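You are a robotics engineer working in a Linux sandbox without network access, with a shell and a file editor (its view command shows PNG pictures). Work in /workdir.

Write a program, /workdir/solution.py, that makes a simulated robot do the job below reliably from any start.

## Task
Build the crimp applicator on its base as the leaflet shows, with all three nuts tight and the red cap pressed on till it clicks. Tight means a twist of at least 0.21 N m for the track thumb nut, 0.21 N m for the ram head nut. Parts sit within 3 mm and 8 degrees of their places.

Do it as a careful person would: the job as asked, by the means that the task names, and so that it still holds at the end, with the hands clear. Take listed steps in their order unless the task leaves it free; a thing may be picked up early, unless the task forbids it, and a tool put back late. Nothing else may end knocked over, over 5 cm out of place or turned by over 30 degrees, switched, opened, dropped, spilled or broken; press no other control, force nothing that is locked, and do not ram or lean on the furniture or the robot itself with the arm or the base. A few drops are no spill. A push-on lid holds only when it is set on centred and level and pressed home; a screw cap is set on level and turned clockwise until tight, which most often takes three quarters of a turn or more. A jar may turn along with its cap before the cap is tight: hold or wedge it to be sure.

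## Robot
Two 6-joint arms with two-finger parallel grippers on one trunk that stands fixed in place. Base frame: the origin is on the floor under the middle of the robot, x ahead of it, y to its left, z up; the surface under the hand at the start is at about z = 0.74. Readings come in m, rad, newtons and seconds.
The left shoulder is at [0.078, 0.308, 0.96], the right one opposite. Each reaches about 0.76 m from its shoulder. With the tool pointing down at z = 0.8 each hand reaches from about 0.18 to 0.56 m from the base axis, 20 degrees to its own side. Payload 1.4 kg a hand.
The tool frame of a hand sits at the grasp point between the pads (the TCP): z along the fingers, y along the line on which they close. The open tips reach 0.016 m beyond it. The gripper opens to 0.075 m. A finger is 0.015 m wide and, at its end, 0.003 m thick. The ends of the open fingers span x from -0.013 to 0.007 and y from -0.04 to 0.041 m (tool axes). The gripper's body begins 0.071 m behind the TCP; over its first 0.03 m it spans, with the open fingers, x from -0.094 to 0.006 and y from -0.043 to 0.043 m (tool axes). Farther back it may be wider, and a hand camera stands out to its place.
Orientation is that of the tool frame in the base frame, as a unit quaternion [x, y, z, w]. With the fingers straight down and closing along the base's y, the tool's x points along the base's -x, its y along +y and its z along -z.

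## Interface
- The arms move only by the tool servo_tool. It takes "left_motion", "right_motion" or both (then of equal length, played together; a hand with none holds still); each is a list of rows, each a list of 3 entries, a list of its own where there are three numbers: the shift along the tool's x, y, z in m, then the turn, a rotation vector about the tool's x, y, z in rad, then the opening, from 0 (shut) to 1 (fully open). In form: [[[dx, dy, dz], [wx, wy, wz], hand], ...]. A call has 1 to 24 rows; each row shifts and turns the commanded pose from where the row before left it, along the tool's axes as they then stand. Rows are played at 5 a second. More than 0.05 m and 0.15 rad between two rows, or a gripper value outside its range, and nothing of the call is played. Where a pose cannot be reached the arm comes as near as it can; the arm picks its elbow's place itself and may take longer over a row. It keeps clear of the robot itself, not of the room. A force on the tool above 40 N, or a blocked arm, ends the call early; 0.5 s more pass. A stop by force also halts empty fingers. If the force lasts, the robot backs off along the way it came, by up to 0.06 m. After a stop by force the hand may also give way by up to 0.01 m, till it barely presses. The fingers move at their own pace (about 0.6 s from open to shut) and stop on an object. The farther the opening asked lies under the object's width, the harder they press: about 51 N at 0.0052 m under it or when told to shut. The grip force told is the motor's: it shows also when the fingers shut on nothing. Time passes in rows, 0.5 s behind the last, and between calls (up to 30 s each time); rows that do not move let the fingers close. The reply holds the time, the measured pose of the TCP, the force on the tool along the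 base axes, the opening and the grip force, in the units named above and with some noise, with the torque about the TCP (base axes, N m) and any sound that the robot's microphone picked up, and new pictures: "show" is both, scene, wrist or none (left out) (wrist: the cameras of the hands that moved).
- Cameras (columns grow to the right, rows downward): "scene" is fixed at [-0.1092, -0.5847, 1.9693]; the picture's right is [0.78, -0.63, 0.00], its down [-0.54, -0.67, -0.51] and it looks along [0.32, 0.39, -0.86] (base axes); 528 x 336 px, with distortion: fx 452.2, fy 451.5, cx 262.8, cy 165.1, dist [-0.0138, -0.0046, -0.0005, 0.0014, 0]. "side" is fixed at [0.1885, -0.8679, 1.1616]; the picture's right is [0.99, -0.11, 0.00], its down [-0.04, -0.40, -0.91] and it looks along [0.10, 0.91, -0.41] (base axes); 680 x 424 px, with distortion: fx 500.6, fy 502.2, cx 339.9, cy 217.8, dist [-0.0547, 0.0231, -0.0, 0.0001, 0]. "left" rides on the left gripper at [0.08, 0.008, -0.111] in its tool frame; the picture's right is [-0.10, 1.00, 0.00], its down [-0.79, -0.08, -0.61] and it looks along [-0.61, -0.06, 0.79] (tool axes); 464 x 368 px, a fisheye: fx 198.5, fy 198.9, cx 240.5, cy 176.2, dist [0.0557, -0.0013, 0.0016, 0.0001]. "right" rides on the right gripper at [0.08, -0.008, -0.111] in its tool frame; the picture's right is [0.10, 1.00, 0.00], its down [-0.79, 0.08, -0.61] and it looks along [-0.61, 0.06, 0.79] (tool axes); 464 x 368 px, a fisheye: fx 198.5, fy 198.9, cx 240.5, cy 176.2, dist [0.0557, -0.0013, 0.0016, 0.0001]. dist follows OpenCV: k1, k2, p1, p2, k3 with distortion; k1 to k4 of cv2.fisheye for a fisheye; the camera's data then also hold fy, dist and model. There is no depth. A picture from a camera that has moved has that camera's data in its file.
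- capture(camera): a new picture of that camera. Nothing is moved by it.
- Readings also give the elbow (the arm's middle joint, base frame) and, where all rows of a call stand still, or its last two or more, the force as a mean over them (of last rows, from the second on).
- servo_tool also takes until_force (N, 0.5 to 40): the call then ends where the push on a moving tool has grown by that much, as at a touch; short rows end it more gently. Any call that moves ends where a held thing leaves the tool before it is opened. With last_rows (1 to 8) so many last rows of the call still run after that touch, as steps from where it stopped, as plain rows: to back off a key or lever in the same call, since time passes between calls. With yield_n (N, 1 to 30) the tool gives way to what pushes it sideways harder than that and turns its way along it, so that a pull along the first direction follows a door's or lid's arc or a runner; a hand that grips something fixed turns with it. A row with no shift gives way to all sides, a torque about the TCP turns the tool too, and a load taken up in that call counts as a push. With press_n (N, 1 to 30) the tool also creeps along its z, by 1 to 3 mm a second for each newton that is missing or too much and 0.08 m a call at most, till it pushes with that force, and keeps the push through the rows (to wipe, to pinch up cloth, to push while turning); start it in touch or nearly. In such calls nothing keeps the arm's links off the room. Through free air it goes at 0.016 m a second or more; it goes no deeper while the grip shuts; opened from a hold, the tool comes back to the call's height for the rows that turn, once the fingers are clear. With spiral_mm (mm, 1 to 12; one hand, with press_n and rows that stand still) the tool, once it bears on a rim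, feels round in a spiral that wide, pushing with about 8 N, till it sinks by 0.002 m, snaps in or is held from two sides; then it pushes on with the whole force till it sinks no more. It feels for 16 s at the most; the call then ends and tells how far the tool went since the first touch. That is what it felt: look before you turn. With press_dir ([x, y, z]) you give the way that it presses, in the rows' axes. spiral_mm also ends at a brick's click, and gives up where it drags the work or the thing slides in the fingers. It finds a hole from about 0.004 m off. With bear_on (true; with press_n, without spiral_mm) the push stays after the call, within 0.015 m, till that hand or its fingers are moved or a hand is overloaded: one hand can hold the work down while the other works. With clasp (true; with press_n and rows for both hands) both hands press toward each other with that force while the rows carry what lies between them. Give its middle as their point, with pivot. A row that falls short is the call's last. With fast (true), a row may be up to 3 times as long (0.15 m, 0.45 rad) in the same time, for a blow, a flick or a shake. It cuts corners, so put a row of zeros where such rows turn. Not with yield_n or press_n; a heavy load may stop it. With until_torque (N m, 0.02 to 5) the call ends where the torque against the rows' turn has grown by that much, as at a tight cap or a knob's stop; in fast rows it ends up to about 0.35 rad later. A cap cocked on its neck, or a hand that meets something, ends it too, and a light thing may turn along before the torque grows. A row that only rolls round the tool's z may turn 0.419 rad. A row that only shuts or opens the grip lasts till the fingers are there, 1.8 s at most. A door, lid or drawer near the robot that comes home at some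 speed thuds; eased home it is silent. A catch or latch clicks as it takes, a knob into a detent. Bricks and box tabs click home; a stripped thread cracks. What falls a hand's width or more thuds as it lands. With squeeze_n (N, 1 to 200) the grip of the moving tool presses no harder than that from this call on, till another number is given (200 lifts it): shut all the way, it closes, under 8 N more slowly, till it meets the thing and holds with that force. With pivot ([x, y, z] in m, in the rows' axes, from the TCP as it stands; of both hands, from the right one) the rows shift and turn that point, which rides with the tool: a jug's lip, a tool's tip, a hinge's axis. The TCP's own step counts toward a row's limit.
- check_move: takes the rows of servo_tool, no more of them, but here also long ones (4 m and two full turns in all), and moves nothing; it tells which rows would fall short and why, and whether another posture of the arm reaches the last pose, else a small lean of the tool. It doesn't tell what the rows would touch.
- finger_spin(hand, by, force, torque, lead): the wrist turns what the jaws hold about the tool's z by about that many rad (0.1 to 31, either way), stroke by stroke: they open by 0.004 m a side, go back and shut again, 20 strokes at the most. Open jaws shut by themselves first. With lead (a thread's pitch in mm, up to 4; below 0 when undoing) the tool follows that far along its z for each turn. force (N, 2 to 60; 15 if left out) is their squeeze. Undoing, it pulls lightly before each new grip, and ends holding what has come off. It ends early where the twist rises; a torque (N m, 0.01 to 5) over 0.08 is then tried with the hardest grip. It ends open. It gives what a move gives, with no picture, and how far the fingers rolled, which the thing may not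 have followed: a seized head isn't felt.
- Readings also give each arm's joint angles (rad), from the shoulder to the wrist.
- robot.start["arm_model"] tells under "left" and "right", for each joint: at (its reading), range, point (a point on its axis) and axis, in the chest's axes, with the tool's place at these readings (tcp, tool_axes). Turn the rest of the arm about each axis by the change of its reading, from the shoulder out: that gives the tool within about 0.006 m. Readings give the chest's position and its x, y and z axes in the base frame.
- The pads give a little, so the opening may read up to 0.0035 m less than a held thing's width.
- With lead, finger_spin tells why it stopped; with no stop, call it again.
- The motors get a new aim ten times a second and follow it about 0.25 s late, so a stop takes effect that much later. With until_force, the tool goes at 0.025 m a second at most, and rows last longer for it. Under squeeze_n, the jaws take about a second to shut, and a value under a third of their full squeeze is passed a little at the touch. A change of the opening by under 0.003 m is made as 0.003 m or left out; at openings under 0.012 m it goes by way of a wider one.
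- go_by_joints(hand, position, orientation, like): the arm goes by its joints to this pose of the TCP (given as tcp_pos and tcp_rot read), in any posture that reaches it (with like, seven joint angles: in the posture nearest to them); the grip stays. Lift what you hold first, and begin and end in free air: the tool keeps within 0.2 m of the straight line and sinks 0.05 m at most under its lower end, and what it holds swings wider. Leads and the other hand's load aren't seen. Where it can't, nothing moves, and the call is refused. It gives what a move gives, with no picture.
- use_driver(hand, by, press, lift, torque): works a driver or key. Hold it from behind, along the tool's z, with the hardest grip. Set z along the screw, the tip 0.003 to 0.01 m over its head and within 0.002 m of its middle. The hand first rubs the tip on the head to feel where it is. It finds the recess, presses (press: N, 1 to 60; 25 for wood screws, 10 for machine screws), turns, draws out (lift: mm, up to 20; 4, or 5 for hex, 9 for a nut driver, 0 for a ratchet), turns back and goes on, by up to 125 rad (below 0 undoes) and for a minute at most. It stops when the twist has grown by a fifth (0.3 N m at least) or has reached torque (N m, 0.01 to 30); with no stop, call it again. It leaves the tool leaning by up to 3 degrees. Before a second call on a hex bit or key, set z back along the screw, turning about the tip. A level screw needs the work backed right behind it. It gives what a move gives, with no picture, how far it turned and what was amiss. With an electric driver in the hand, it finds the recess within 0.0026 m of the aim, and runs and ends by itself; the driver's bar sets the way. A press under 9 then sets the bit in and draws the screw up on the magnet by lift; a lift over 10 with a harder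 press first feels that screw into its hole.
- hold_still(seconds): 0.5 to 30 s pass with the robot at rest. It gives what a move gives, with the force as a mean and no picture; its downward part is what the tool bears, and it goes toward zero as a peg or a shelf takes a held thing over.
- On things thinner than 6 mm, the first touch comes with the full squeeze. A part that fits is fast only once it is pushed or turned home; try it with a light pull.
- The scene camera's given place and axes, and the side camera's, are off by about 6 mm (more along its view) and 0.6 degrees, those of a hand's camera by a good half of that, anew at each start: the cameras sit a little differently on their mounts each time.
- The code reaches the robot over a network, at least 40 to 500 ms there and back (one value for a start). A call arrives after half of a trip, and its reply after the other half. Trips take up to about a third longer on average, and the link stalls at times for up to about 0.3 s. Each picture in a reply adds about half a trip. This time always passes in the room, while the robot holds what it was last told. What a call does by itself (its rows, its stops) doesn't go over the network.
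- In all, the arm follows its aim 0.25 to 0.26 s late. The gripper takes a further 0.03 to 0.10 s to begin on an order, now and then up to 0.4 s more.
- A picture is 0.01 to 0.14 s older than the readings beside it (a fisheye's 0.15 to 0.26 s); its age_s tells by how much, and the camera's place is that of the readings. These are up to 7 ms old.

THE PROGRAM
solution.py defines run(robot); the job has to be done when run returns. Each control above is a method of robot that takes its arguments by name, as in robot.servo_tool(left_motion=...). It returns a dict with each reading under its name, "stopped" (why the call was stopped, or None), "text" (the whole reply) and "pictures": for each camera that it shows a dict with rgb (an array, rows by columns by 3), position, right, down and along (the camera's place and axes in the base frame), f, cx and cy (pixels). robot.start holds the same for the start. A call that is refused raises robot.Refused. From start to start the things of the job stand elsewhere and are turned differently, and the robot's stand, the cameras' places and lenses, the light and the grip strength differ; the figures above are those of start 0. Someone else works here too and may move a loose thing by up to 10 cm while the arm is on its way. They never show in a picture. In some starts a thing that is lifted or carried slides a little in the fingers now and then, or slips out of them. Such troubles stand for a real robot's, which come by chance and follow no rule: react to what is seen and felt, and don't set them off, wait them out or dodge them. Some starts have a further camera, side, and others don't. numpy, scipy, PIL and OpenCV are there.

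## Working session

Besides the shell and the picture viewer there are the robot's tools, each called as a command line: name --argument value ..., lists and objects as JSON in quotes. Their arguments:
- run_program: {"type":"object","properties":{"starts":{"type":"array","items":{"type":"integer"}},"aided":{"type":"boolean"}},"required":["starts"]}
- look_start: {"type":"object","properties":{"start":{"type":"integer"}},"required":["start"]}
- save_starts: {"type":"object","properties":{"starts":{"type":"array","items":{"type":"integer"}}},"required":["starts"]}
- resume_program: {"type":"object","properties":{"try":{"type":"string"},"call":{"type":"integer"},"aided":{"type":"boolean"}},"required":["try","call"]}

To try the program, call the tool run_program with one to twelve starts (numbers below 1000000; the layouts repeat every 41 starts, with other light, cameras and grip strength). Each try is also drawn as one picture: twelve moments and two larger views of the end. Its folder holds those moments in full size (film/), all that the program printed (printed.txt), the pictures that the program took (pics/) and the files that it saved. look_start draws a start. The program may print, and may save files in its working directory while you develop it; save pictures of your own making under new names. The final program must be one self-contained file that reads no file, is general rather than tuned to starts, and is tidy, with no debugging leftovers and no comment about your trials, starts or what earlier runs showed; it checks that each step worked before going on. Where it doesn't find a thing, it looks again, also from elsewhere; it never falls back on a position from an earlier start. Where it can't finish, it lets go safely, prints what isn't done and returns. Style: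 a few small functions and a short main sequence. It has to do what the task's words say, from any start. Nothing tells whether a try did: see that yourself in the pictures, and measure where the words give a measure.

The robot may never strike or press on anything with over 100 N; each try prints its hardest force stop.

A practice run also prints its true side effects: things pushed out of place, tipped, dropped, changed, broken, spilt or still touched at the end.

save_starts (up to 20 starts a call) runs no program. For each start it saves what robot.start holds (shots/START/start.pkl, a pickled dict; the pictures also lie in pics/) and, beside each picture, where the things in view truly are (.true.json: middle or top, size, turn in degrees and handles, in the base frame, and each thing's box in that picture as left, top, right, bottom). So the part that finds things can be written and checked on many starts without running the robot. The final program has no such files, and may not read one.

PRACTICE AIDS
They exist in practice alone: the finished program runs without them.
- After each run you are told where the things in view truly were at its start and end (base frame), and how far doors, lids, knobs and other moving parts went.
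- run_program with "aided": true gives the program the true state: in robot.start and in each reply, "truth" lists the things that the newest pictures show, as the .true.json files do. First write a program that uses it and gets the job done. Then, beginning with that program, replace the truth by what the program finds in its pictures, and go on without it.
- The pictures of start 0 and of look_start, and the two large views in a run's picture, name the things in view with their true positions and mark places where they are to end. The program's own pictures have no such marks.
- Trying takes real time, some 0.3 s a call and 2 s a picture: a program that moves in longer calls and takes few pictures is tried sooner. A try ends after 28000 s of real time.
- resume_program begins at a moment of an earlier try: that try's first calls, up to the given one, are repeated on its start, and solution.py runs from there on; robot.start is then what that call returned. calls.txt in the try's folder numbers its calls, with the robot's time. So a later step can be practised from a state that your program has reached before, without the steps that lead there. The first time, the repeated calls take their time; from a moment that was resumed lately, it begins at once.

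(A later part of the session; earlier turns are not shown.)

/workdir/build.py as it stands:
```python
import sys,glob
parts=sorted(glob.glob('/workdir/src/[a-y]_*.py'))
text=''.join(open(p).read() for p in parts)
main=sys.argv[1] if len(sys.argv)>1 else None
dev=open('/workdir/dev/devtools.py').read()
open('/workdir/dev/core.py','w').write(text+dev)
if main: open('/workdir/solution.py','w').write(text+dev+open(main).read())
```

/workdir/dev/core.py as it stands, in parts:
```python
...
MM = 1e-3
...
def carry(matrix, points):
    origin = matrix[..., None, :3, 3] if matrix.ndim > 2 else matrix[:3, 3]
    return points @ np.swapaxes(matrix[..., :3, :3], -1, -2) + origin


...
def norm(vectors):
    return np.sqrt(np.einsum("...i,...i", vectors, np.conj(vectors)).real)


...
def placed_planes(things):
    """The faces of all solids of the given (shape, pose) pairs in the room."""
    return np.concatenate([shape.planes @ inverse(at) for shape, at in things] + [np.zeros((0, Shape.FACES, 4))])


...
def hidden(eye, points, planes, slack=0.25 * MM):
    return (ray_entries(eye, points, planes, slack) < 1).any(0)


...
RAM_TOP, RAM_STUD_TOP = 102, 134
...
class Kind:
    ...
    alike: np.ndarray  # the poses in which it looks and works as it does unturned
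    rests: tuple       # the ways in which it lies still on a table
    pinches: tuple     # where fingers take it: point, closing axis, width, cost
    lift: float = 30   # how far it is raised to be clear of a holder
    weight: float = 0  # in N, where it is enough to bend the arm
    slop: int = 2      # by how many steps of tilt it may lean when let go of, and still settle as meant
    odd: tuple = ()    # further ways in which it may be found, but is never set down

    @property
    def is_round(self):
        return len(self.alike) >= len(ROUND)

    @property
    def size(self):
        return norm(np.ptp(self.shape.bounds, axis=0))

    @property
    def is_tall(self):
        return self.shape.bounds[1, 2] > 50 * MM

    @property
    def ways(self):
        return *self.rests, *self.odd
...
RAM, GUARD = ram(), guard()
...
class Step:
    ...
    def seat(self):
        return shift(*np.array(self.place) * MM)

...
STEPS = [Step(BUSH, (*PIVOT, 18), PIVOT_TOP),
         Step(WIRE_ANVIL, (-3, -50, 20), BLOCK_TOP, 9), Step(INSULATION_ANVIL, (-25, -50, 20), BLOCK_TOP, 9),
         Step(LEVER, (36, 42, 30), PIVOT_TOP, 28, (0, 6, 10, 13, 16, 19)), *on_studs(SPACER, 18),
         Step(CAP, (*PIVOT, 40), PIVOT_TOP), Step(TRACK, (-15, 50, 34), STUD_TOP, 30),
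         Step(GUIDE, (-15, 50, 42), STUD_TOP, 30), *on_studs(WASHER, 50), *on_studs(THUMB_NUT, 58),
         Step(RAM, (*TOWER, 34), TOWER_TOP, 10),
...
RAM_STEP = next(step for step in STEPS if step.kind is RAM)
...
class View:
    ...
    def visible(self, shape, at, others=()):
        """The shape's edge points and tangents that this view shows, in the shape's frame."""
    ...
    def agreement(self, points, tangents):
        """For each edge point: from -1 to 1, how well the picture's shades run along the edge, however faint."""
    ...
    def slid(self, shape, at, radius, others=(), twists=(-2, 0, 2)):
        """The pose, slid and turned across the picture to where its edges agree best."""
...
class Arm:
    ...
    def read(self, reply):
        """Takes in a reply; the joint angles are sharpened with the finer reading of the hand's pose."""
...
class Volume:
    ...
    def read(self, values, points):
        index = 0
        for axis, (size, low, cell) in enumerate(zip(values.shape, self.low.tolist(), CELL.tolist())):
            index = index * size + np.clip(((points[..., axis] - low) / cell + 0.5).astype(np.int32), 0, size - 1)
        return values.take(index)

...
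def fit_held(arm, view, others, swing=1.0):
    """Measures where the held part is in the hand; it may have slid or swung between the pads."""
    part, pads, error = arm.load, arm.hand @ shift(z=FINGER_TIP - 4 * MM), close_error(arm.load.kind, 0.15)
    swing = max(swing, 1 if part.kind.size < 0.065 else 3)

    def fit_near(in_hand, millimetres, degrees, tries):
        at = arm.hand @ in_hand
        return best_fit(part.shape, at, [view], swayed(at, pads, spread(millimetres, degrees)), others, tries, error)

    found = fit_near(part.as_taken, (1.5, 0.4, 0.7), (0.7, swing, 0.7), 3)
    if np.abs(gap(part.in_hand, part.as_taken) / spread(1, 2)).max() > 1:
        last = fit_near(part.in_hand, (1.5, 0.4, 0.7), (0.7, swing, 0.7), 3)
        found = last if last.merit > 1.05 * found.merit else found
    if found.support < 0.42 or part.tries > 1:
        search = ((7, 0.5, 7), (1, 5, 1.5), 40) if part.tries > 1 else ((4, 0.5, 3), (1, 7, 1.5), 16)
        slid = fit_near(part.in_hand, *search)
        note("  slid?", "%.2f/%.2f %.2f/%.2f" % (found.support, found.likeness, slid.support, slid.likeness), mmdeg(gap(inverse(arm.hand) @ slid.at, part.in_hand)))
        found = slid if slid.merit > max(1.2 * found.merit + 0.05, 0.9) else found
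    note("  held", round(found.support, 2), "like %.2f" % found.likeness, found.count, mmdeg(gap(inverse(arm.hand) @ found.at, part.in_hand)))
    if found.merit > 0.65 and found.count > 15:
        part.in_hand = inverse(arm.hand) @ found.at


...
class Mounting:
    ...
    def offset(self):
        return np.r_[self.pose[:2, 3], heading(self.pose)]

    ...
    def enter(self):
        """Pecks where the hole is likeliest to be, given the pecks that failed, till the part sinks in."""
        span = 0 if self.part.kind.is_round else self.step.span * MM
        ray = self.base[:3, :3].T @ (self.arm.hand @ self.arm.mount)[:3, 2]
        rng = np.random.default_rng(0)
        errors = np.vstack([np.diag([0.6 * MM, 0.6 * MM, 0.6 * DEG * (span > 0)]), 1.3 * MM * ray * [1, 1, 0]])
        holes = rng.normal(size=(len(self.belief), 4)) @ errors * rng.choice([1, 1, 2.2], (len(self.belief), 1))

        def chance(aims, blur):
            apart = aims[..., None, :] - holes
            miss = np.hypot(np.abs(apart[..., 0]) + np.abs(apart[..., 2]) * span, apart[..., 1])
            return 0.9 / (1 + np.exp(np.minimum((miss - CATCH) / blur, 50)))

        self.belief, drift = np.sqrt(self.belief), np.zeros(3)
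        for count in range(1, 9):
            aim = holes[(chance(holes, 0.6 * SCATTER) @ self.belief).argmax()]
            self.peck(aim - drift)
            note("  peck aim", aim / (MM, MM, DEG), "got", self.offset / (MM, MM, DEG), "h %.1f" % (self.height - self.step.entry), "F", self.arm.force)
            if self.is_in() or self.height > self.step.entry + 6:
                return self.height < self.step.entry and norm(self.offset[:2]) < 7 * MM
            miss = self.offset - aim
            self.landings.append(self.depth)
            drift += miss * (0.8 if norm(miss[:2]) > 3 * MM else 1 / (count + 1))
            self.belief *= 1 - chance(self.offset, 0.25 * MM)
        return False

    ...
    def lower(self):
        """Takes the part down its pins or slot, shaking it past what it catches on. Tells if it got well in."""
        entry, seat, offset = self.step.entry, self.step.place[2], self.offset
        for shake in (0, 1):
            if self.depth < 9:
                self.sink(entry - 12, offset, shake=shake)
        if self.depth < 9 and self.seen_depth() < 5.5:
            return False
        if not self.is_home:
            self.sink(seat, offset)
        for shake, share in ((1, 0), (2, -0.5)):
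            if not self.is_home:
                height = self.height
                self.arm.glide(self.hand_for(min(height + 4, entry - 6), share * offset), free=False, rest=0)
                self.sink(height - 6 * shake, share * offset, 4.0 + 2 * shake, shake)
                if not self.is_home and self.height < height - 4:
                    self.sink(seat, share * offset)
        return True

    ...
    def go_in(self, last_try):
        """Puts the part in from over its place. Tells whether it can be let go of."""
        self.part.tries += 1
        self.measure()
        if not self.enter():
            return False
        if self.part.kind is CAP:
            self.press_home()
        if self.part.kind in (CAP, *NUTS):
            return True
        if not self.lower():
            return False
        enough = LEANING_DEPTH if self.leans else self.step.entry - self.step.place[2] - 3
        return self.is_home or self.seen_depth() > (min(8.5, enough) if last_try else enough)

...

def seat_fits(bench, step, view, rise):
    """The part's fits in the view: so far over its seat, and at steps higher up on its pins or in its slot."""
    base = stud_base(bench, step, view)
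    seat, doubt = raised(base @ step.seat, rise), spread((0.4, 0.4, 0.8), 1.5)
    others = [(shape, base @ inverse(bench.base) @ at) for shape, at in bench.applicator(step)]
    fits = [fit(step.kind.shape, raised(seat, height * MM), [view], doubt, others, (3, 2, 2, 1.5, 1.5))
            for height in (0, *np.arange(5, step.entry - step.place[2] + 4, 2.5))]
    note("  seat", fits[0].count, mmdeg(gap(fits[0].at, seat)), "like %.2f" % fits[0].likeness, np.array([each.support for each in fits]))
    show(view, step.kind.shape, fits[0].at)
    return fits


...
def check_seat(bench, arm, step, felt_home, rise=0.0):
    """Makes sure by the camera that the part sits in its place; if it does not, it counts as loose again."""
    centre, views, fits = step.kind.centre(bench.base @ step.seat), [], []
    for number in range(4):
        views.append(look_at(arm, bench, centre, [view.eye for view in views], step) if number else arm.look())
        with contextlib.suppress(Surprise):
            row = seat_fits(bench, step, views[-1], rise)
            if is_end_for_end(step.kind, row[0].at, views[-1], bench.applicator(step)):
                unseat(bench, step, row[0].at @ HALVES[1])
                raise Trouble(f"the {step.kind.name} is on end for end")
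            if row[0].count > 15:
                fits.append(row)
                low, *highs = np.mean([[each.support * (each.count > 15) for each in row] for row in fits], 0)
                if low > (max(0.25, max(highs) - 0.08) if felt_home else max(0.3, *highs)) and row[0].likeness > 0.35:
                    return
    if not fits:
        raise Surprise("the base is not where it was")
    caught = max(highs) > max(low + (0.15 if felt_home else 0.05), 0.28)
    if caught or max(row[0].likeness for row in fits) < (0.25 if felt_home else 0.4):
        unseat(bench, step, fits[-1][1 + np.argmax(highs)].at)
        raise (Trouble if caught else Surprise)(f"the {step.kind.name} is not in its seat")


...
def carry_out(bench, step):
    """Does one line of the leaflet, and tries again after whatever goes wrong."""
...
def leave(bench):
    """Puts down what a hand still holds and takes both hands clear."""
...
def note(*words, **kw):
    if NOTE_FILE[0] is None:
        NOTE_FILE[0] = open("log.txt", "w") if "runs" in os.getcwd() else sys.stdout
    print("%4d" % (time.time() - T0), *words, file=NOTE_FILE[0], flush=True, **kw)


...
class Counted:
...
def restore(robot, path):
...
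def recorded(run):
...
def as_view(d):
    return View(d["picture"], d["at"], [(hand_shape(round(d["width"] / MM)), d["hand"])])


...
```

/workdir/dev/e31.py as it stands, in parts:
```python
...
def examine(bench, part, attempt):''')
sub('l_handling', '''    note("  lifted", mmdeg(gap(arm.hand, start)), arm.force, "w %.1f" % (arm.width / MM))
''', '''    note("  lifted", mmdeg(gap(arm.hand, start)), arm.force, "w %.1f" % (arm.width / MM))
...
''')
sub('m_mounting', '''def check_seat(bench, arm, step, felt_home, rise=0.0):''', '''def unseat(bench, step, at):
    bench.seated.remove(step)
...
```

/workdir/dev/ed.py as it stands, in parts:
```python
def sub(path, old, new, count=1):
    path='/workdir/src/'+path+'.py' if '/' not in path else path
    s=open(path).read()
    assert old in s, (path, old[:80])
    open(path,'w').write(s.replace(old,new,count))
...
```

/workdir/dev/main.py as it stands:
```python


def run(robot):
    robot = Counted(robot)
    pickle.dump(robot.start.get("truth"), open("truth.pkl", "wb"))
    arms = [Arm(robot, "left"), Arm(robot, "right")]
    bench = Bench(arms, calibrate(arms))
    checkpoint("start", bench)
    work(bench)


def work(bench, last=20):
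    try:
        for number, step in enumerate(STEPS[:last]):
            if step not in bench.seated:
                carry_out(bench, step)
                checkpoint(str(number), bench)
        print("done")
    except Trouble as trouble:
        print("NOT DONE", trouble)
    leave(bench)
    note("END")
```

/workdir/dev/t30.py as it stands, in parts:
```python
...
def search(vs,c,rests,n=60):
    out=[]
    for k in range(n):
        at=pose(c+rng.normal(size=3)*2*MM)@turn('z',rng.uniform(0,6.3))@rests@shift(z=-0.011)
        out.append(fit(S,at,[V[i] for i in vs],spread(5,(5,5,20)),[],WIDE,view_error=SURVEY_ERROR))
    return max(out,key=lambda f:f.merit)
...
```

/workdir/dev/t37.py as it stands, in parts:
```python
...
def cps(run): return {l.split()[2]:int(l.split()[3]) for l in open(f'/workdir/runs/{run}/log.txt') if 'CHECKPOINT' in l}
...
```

```bash
cd /workdir && cat > dev/t89.py <<'EOF'
"""Per tall part and pinch: pecks, setbacks and edge counts of the held part."""
import glob,re,collections,numpy as np
S=collections.defaultdict(list)
for p in sorted(glob.glob('/workdir/runs/0[456]*_start*/log.txt')):
    if int(p.split('/')[3][:3])<49: continue
    t=open(p).read()
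    for seg in re.split(r'(?=\n\d+ STEP )',t):
        m=re.search(r'STEP (\d+) (.*) attempt 0',seg)
        if not m or not any(k in m[2] for k in ('crimper','anvil','guard','ram')): continue
        pl=re.findall(r"plan .*?\[\('(\w+)', (\d+), (\d+), (\S+?),",seg)
        if not pl or 'peck' not in seg: continue
        held=[int(x) for x in re.findall(r'held \S+ like \S+ (\d+)',seg.split('peck')[0])]
        S[m[2].split()[-1],int(pl[-1][1])].append((seg.count('peck aim'),'TROUBLE' in seg,held[-1],seg.split('peck')[0].count('slid?'),float(re.search(r'share \S+ lean \d+ (\S+)',seg)[1])))
for k in sorted(S):
    a=np.array(S[k],float); print(k,len(a),'pecks',a[:,0].mean().round(2),a[:,0].max(),'trouble',a[:,1].sum(),'count',np.percentile(a[:,2],[0,10,50]),'slid?',(a[:,3]>0).mean().round(2),'cost',np.median(a[:,4]))
EOF
python dev/t89.py; grep -h "slid?" -A1 runs/06[15]_start*/log.txt | grep -v '^--' | paste - - | awk '{ $1=""; print }' | sed 's/  */ /g' | python -c "
import sys,re
for l in sys.stdin:
    a=re.findall(r'\[(.*?)\]',l)
    if len(a)==2 and a[0]==a[1]:
        g=[float(x) for x in a[0].split()]
        if abs(g[4])>5 or abs(g[0])>4 or abs(g[2])>4: print(l.split()[1:3], re.search(r'like \S+ (\d+)',l)[1], [round(g[i]) for i in (0,2,4)])
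"
```

```text
('anvil', 1) 1 pecks 3.0 3.0 trouble 0.0 count [51. 51. 51.] slid? 1.0 cost 4.1
('crimper', 0) 13 pecks 2.38 6.0 trouble 0.0 count [18.  55.4 73. ] slid? 0.54 cost 2.4
('crimper', 1) 64 pecks 2.77 18.0 trouble 0.0 count [69.  75.  82.5] slid? 0.45 cost 3.3
('guard', 0) 27 pecks 2.33 9.0 trouble 1.0 count [43.  52.2 60. ] slid? 0.48 cost 5.2
('guard', 1) 27 pecks 2.33 10.0 trouble 0.0 count [78. 79. 81.] slid? 0.44 cost 5.5
('guard', 2) 1 pecks 8.0 8.0 trouble 0.0 count [44. 44. 44.] slid? 0.0 cost 6.6
('ram', 0) 8 pecks 2.0 4.0 trouble 0.0 count [153.  153.7 155.5] slid? 0.25 cost 1.2
('ram', 2) 6 pecks 2.5 10.0 trouble 0.0 count [150. 151. 166.] slid? 0.5 cost 3.45
('ram', 4) 3 pecks 7.0 12.0 trouble 0.0 count [118.  118.4 120. ] slid? 0.33 cost 11.1
('ram', 5) 11 pecks 5.82 24.0 trouble 1.0 count [170. 176. 194.] slid? 0.55 cost 12.7
['0.37/0.40', '0.44/0.53'] 101 [13, 0, 4]
['0.40/0.55', '0.54/0.71'] 62 [-8, 2, 2]
['0.66/0.66', '0.81/0.88'] 62 [8, -2, 2]
['0.24/0.71', '0.39/0.86'] 18 [0, -1, 11]
['0.36/0.48', '0.49/0.77'] 38 [-1, -1, -7]
['0.41/0.42', '0.62/0.78'] 18 [-23, 1, -20]
['0.34/0.46', '0.45/0.61'] 37 [6, 0, 7]
['0.33/0.55', '0.49/0.64'] 57 [-6, 0, -11]
```

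```bash
cd /workdir/dev && cat ed.py && cat > e34.py <<'EOF'
from ed import *
sub('l_handling', "found = slid if slid.merit > max(1.2 * found.merit + 0.05, 0.9) else found",
    "found = slid if slid.merit > max(1.2 * found.merit + 0.05, 0.9) and slid.count > found.count / 2 else found")
sub('m_mounting', '''    @property
    def is_home(self):
''', '''    @property
    def is_astray(self):
        return norm(self.offset[:2]) > 7.5 * MM

    @property
    def is_home(self):
''')
sub('m_mounting', "return self.height < self.step.entry and norm(self.offset[:2]) < 7 * MM", "return self.height < self.step.entry and not self.is_astray")
sub('m_mounting', '''        if not self.lower():
            return False
        enough''', '''        if not self.lower() or self.is_astray:
            return False
        enough''')
sub('m_mounting', '''        for shake, share in ((1, 0), (2, -0.5)):
            if not self.is_home:
''', '''        for shake, share in ((1, 0), (2, -0.5)):
            if not self.is_home and not self.is_astray:
''')
sub('m_mounting', '''def seat_fits(bench, step, view, rise):''', '''def shows_slot(view, base, step):
    """Whether the view shows those edges of the ram that a part in this step's seat would hide."""
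    ram = base @ RAM_STEP.seat
    points, tangents = view.visible(RAM.shape, ram)
    points, tangents = carry(ram, points), tangents @ ram[:3, :3].T
    behind = hidden(view.eye, points, placed_planes([(step.kind.shape, base @ step.seat)]), 1 * MM)
    note("  slot", behind.sum(), behind.any() and view.agreement(points[behind], tangents[behind]).mean().round(2))
    return behind.sum() > 8 and view.agreement(points[behind], tangents[behind]).mean() > 0.55


def seat_fits(bench, step, view, rise):''')
sub('m_mounting', '''    note("  seat", fits[0].count,''', '''    if step.entry == RAM_TOP and shows_slot(view, base, step):
        fits[0].likeness = 0
    note("  seat", fits[0].count,''')
EOF
python e34.py && cd .. && python build.py dev/main.py && cd dev && cat > t90.py <<'EOF'
"""The slot test on recorded views, with and without the crimper in its seat."""
from t37 import *
import glob, multiprocessing as mp
got=[]
core.note=lambda *a:got.append(a[1:]) if a[0]=='  slot' else None; core.show=lambda *a,**k:None
def one(run):
    out=[]; c=cps(run); R={d['call']:d for d in recorded(run)}
    for k in (13,14,15):
        if str(k) not in c or c[str(k)] not in R or not os.path.exists(f'/workdir/runs/{run}/cp_{k}.pkl'): continue
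        view=as_view(R[c[str(k)]])
        for j in range(max(k,14),16):
            try: bench=restore(Rb,f'/workdir/runs/{run}/cp_{k}.pkl')
            except Exception: continue
            step=STEPS[j]
            if j>k: bench.seated.append(step)
            try: row=seat_fits(bench,step,view,0)
            except Surprise: continue
            out.append((run,j,j-k,*got[-1],row[0].likeness,row[0].support,max(e.support*(e.count>15) for e in row[1:]),row[0].count))
    return out
if __name__=='__main__':
    import os
    runs=[p.split('/')[-2] for p in sorted(glob.glob('/workdir/runs/0[56]*_start*/views.pkl')) if int(p.split('/')[-2][:3])>=54]
    with mp.Pool(2) as p: res=sum(p.map(one,runs),[])
    for j in (14,15):
        P=[r for r in res if r[1]==j and r[2]==0]; N=[r for r in res if r[1]==j and r[2]>0]
        print(j,'P',len(P),sorted([(float(r[4]),int(r[3]),r[0]) for r in P])[-5:],'min n',min(r[3] for r in P))
        print(j,'N',len(N),'passing',[(r[0],int(r[3]),float(r[4]),r[8]) for r in N if r[5]>0.35 and r[6]>max(0.25,r[7]-0.08) and r[8]>15])
EOF
sed -i 's/^import glob,/import os, glob,/' t90.py; export OMP_NUM_THREADS=1; time python t90.py
```

```text
def sub(path, old, new, count=1):
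    path='/workdir/src/'+path+'.py' if '/' not in path else path
    s=open(path).read()
    assert old in s, (path, old[:80])
    open(path,'w').write(s.replace(old,new,count))
def cut(path, start, end, new):
    path='/workdir/src/'+path+'.py' if '/' not in path else path
    s=open(path).read()
    i=s.index(start); j=len(s) if end is None else s.index(end,i)
    open(path,'w').write(s[:i]+new+s[j:])
14 P 39 [(0.28999999165534973, 25, '061_start214'), (0.3199999928474426, 24, '065_start222'), (0.4099999964237213, 24, '065_start227'), (0.4099999964237213, 24, '065_start229'), (0.8999999761581421, 20, '065_start221')] min n 7
14 N 39 passing []
15 P 39 [(0.41999998688697815, 14, '065_start229'), (0.4699999988079071, 14, '061_start213'), (0.5099999904632568, 14, '065_start221'), (0.5199999809265137, 5, '055_start143'), (0.5299999713897705, 14, '058_start158')] min n 4
15 N 78 passing []
real	0m36.047s
user	1m4.322s
sys	0m2.275s
```

```bash
cd /workdir/dev && cat > e35.py <<'EOF'
from ed import *
sub('m_mounting', "if caught or max(row[0].likeness for row in fits) < (0.25 if felt_home else 0.4):",
    "if caught or np.mean([row[0].likeness for row in fits]) < (0.22 if felt_home else 0.35):")
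EOF
python e35.py; cat m_exp.py; cat ../build.py; grep -n "609\|608" ../runs/065_start221/calls.txt | head -3 | cut -c1-200
```

```text
def run(robot):
    global recognise
    bench = restore(robot, "/workdir/runs/061_start218/cp_6.pkl")
    for arm in bench.arms:
        arm.read(robot.start)
    true_recognise = recognise
    def wrong_once(bench, part, views):
        run.__globals__["recognise"] = true_recognise
        found, level = true_recognise(bench, part, views)
        found.at = found.at @ HALVES[1]
        part.at = found.at
        return found, level
    run.__globals__["recognise"] = wrong_once
    carry_out(bench, STEPS[7])
    leave(bench)
    note("END")
import sys,glob
parts=sorted(glob.glob('/workdir/src/[a-y]_*.py'))
text=''.join(open(p).read() for p in parts)
main=sys.argv[1] if len(sys.argv)>1 else None
dev=open('/workdir/dev/devtools.py').read()
open('/workdir/dev/core.py','w').write(text+dev)
if main: open('/workdir/solution.py','w').write(text+dev+open(main).read())
253:253 609.7 s servo_tool
608:608 1496.2 s servo_tool
609:609 1497.3 s servo_tool
```

```bash
cd /workdir && cat > dev/m_exp.py <<'EOF'


def run(robot):
    robot = Counted(robot)
    bench = restore(robot, "/workdir/runs/065_start221/cp_14.pkl")
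    for arm in bench.arms:
        arm.read(robot.start)
    try:
        check_seat(bench, bench.arms[1], STEPS[14], True)
    except Trouble as trouble:
        note("TROUBLE", trouble)
        bench.stale |= isinstance(trouble, Surprise)
    try:
        carry_out(bench, STEPS[14])
    except Trouble as trouble:
        print(trouble)
    leave(bench)
    note("END")
EOF
python build.py dev/m_exp.py
```

```text
(no output)
```

resume_program --try "065_start221" --call 609

```text
start 221: the program ran to its end; ended at 3697 s after 754 calls; force stops 0; side effects: none; picture: runs/066_start221/film.png
truly, at the start (base frame, m): applicator base middle [0.485, -0.08, 0.778], turned -90.0 degrees; track spacer middle [0.29, 0.173, 0.748], turned -167.0 degrees; drag washer middle [0.395, 0.16, 0.752], turned -90.0 degrees; track spacer middle [0.567, 0.217, 0.756], turned -32.0 degrees; drag washer middle [0.3, 0.069, 0.75], turned -39.0 degrees; feed track middle [0.34, 0.255, 0.753], turned -90.0 degrees; strip guide middle [0.41, 0.255, 0.752], turned -90.0 degrees; pivot bush middle [0.589, 0.033, 0.746], turned 126.0 degrees; feed lever middle [0.451, 0.088, 0.753], turned -62.0 degrees; applicator ram middle [0.462, -0.232, 0.763], turned -86.0 degrees; wire anvil middle [0.455, -0.365, 0.763], turned -90.0 degrees; wire crimper middle [0.527, -0.365, 0.779], turned -90.0 degrees; insulation anvil middle [0.39, -0.489, 0.761], turned 76.0 degrees; insulation crimper middle [0.527, -0.435, 0.779], turned -90.0 degrees; wire dial middle [0.312, -0.288, 0.753], turned 107.0 degrees; insulation dial middle [0.344, -0.364, 0.753], turned -89.0 degrees
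truly, at the end (base frame, m): applicator base middle [0.485, -0.08, 0.778], turned -90.0 degrees; track spacer middle [0.47, 0.0, 0.766], turned 59.0 degrees; drag washer middle [0.47, 0.0, 0.794], turned -133.0 degrees; track spacer middle [0.47, -0.06, 0.766], turned -68.0 degrees; drag washer middle [0.47, -0.06, 0.794], turned 179.0 degrees; feed track middle [0.469, -0.041, 0.779], turned -90.0 degrees; strip guide middle [0.47, -0.029, 0.786], turned -90.0 degrees; pivot bush middle [0.521, -0.01, 0.764], turned 124.0 degrees; feed lever middle [0.521, -0.036, 0.775], turned -90.0 degrees; applicator ram middle [0.49, -0.131, 0.824], turned -88.0 degrees; wire anvil middle [0.482, -0.13, 0.773], turned -90.0 degrees; wire crimper middle [0.463, -0.12, 0.789], turned 21.0 degrees; insulation anvil middle [0.46, -0.13, 0.773], turned -90.0 degrees; insulation crimper middle [0.527, -0.435, 0.779], turned -90.0 degrees; wire dial middle [0.312, -0.288, 0.753], turned 107.0 degrees; insulation dial middle [0.344, -0.364, 0.753], turned -89.0 degrees
wire crimper: the wire crimper is not where it was
wire crimper: the wire crimper is not where it was
wire crimper: the wire crimper is not where it was
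wire crimper: the wire crimper is not where it was
wire crimper: the wire crimper is not where it was
wire crimper: the wire crimper is not where it was
wire crimper: the right arm can't go straight there
wire crimper: the wire crimper is not where it was
wire crimper: the wire crimper is not where it was
wire crimper: the fingers missed their hold
wire crimper: the wire crimper is not where it was
wire crimper: the wire crimper is not where it was
wire crimper: no grasp takes the wire crimper to its place
wire crimper: the wire crimper is not where it was
gave up on the wire crimper
```

```bash
cd /workdir && grep -v "^[0-9]*   base \|reach\|choices" runs/066_start221/log.txt | cut -c1-200 | head -60; ls runs/066_start221 | head -30
```

```text
 710   base 0.49 193 [ 0.85 -0.84  0.26 -0.17 -0.17 -0.08]
 710   ram 0.59 72 [ 0.16 -0.04  0.19  0.22  0.45  1.83]
 710   slot 22 0.88
 710   seat 30 [ 0.2   0.03  0.09 -0.42  0.97  0.28] like 0.00 [0.53 0.43 0.42 0.42 0.43 0.43 0.44 0.44 0.45 0.45 0.43 0.43 0.41 0.42 0.41 0.4  0.38 0.4  0.41]
 720   base 0.41 87 [ 0.14 -0.28 -0.05  0.14  0.03 -0.11]
 720   ram 0.57 140 [-0.08 -0.17  0.19  0.41  0.7   1.46]
 720   slot 14 0.73
 720   seat 70 [ 0.06 -0.03 -0.11  0.74  0.29 -0.41] like 0.00 [0.11 0.1  0.07 0.06 0.15 0.19 0.14 0.04 0.02 0.05 0.04 0.04 0.02 0.02 0.03 0.02 0.02 0.04 0.04]
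 725   base 0.57 72 [ 0.47  0.79 -1.08  0.21 -0.14  0.11]
 725   ram 0.49 109 [ 0.03  0.    0.08 -0.02  0.85  2.27]
 725   slot 33 0.49
 725   seat 73 [ 0.03  0.02 -1.42  0.37  0.15 -0.18] like -0.19 [0.11 0.15 0.18 0.14 0.2  0.17 0.14 0.16 0.23 0.15 0.23 0.21 0.27 0.26 0.22 0.24 0.23 0.26 0.21]
 728   base 0.42 68 [ 0.57 -0.07 -0.39  0.09  0.07 -0.1 ]
 728   ram 0.53 157 [-0.09  0.03  0.43 -0.18  0.45  2.37]
 728   slot 19 0.85
 728   seat 90 [-0.07 -0.02 -0.16 -0.9  -0.4   0.49] like 0.00 [0.09 0.03 0.07 0.13 0.08 0.08 0.11 0.1  0.08 0.09 0.14 0.13 0.13 0.12 0.12 0.13 0.12 0.12 0.14]
 728 TROUBLE the wire crimper is not in its seat
 728 STEP 14 wire crimper attempt 0
 734 search 0.3698645305525463 0.42428307166466345 455 [ 0.49 -0.08  0.74]
 753 board 0.6768132970496067 [0.05 0.   0.   0.   0.   0.03]
 768 board 0.4896589085692881 [0.03 0.09 0.01 0.01 0.01 0.1 ]
 778 parts insulation crimper 0.66 [54,-358] t14 | wire dial 0.77 [-174,-208] t5 | insulation dial 1.03 [-141,-284] t4 | guard 0.90 [-87,-346] t0 | head nut 1.04 [-204,-431] t0 | wire crimper 0.45 [-2
 808   examined wire crimper 0.32 like 0.46 119 moved 70.2 False 
 808 TROUBLE the wire crimper is not where it was 
 808 STEP 14 wire crimper attempt 1
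 820 search 0.3510567975003969 0.41434294717353687 456 [ 0.49 -0.08  0.74]
 834 board 0.6968856458320014 [-0.22  0.23 -0.   -0.   -0.01  0.07]
 850 board 0.4901703516507429 [ 0.02  0.11 -0.01 -0.   -0.01 -0.06]
 859 parts insulation crimper 0.65 [54,-357] t14 | wire dial 0.75 [-174,-208] t4 | insulation dial 1.03 [-141,-284] t2 | guard 0.92 [-87,-346] t0 | head nut 1.06 [-203,-432] t0 | wire crimper 0.41 [-2
 893 parts wire crimper 0.42 [-39,-24] t0
 914   examined wire crimper 0.27 like 0.34 160 moved 24.3 False 
 914 TROUBLE the wire crimper is not where it was 
 914 STEP 14 wire crimper attempt 2
 922 search 0.38697161559342297 0.42606107271634613 455 [ 0.49 -0.08  0.74]
 936 board 0.6842020916827057 [ 0.03 -0.34 -0.   -0.    0.   -0.05]
 950 board 0.4965065172975373 [-0.08 -0.07  0.   -0.    0.    0.03]
 960 parts insulation crimper 0.64 [54,-358] t16 | wire dial 0.76 [-174,-209] t2 | insulation dial 1.03 [-141,-284] t3 | guard 0.89 [-87,-346] t0 | head nut 1.06 [-204,-431] t2 | wire crimper 0.41 [-1
 993 parts wire crimper 0.54 [-19,-35] t32
1026   examined wire crimper 0.43 like 0.51 100 moved 91.9 False 
1026 TROUBLE the wire crimper is not where it was 
1026 STEP 14 wire crimper attempt 3
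1036 search 0.36675035560010305 0.4312806380422492 456 [ 0.49 -0.08  0.74]
1051 board 0.6764143866301475 [-0.02  0.26 -0.    0.   -0.   -0.05]
1066 board 0.4910735908223064 [ 0.15  0.09 -0.   -0.    0.   -0.05]
1077 parts insulation crimper 0.66 [54,-353] t15 | wire dial 0.73 [-174,-208] t1 | insulation dial 1.02 [-141,-284] t2 | guard 0.92 [-87,-346] t0 | head nut 1.04 [-204,-432] t0 | wire crimper 0.44 [-2
1109 parts wire crimper 0.49 [-21,-27] t37
1128   examined wire crimper 0.24 like 0.19 217 moved 2.3 True 
1128 TROUBLE the wire crimper is not where it was 
1128 STEP 14 wire crimper attempt 4
1137 search 0.37950070472477687 0.43377937589372906 448 [ 0.49 -0.08  0.74]
1150 board 0.6863584086308606 [ 0.04 -0.36  0.    0.   -0.    0.03]
1166 board 0.4941774275390648 [-0.21  0.48  0.   -0.01  0.   -0.09]
1175 parts insulation crimper 0.64 [53,-355] t13 | wire dial 0.75 [-174,-208] t4 | insulation dial 1.04 [-141,-284] t4 | guard 0.91 [-87,-345] t0 | head nut 1.05 [-204,-432] t0 | wire crimper 0.37 [-1
1209 parts wire crimper 0.35 [-18,-61] t0
1242   examined wire crimper 0.30 like 0.40 134 moved 14.2 False 
1242 TROUBLE the wire crimper is not where it was 
1242 STEP 14 wire crimper attempt 5
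1253 search 0.35979360486196726 0.3981312510731456 455 [ 0.49 -0.08  0.74]
1268 board 0.6721471017846143 [ 0.19  0.31  0.   -0.01 -0.   -0.04]
1284 board 0.4977300834553698 [ 0.18 -0.32 -0.    0.01 -0.01  0.02]
calls.txt
film
film.png
log.txt
pics
printed.txt
sheet0.png
sheet1.png
sheet2.png
solution.py
views.pkl
```

View /workdir/runs/066_start221/sheet0.png

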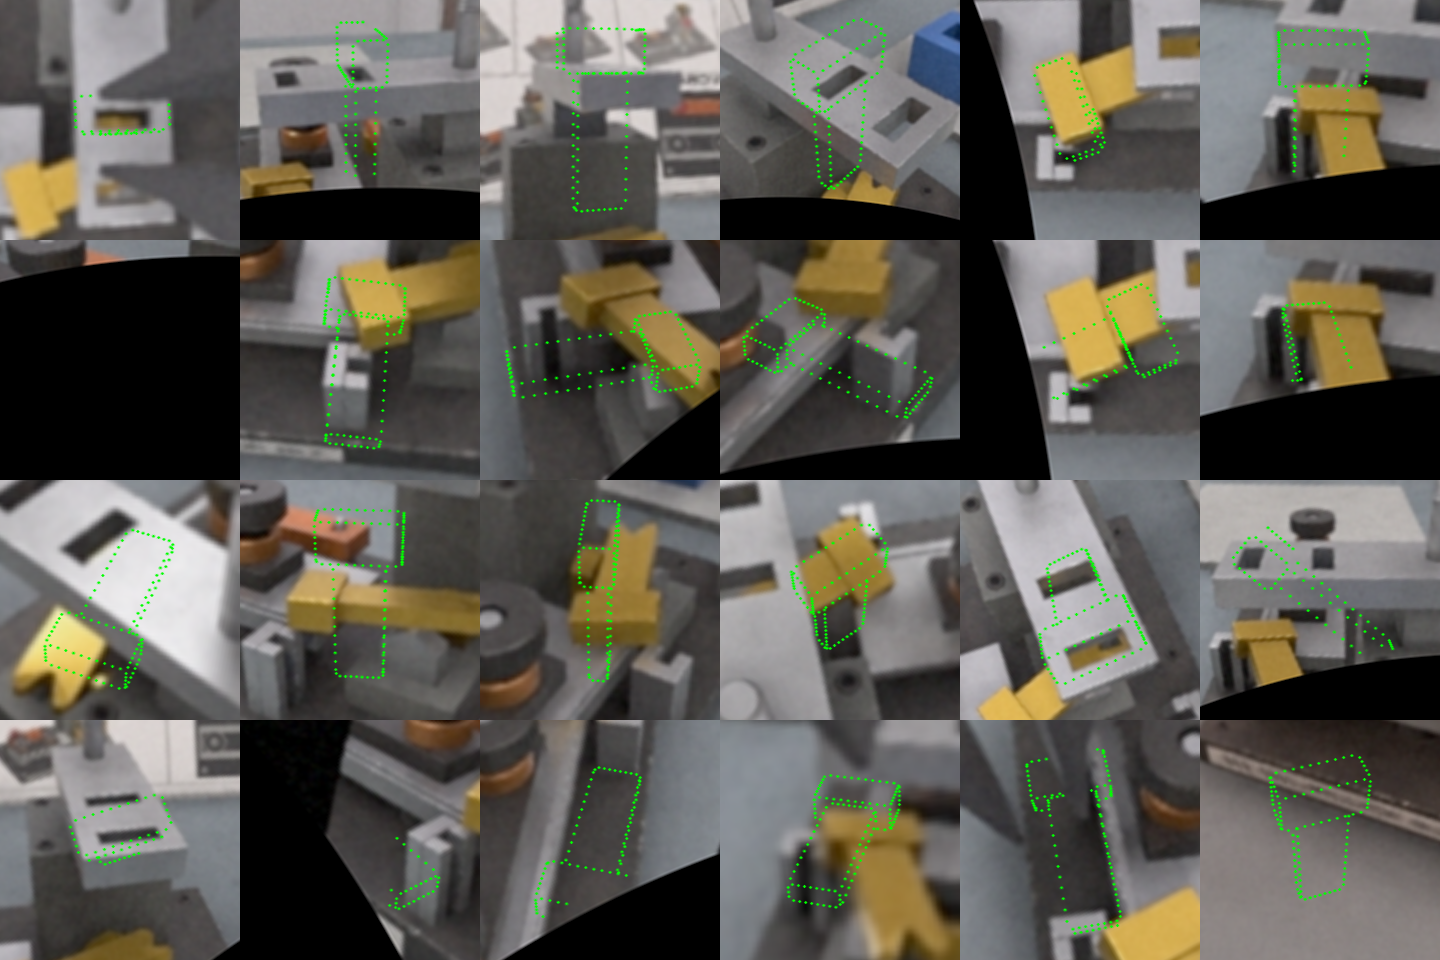

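```bash
cd /workdir && cp -r src src_bak_067 && python build.py dev/main.py && df -h /workdir | tail -1
```

```text
/dev/vda        252G   17G   65G  21% /
```

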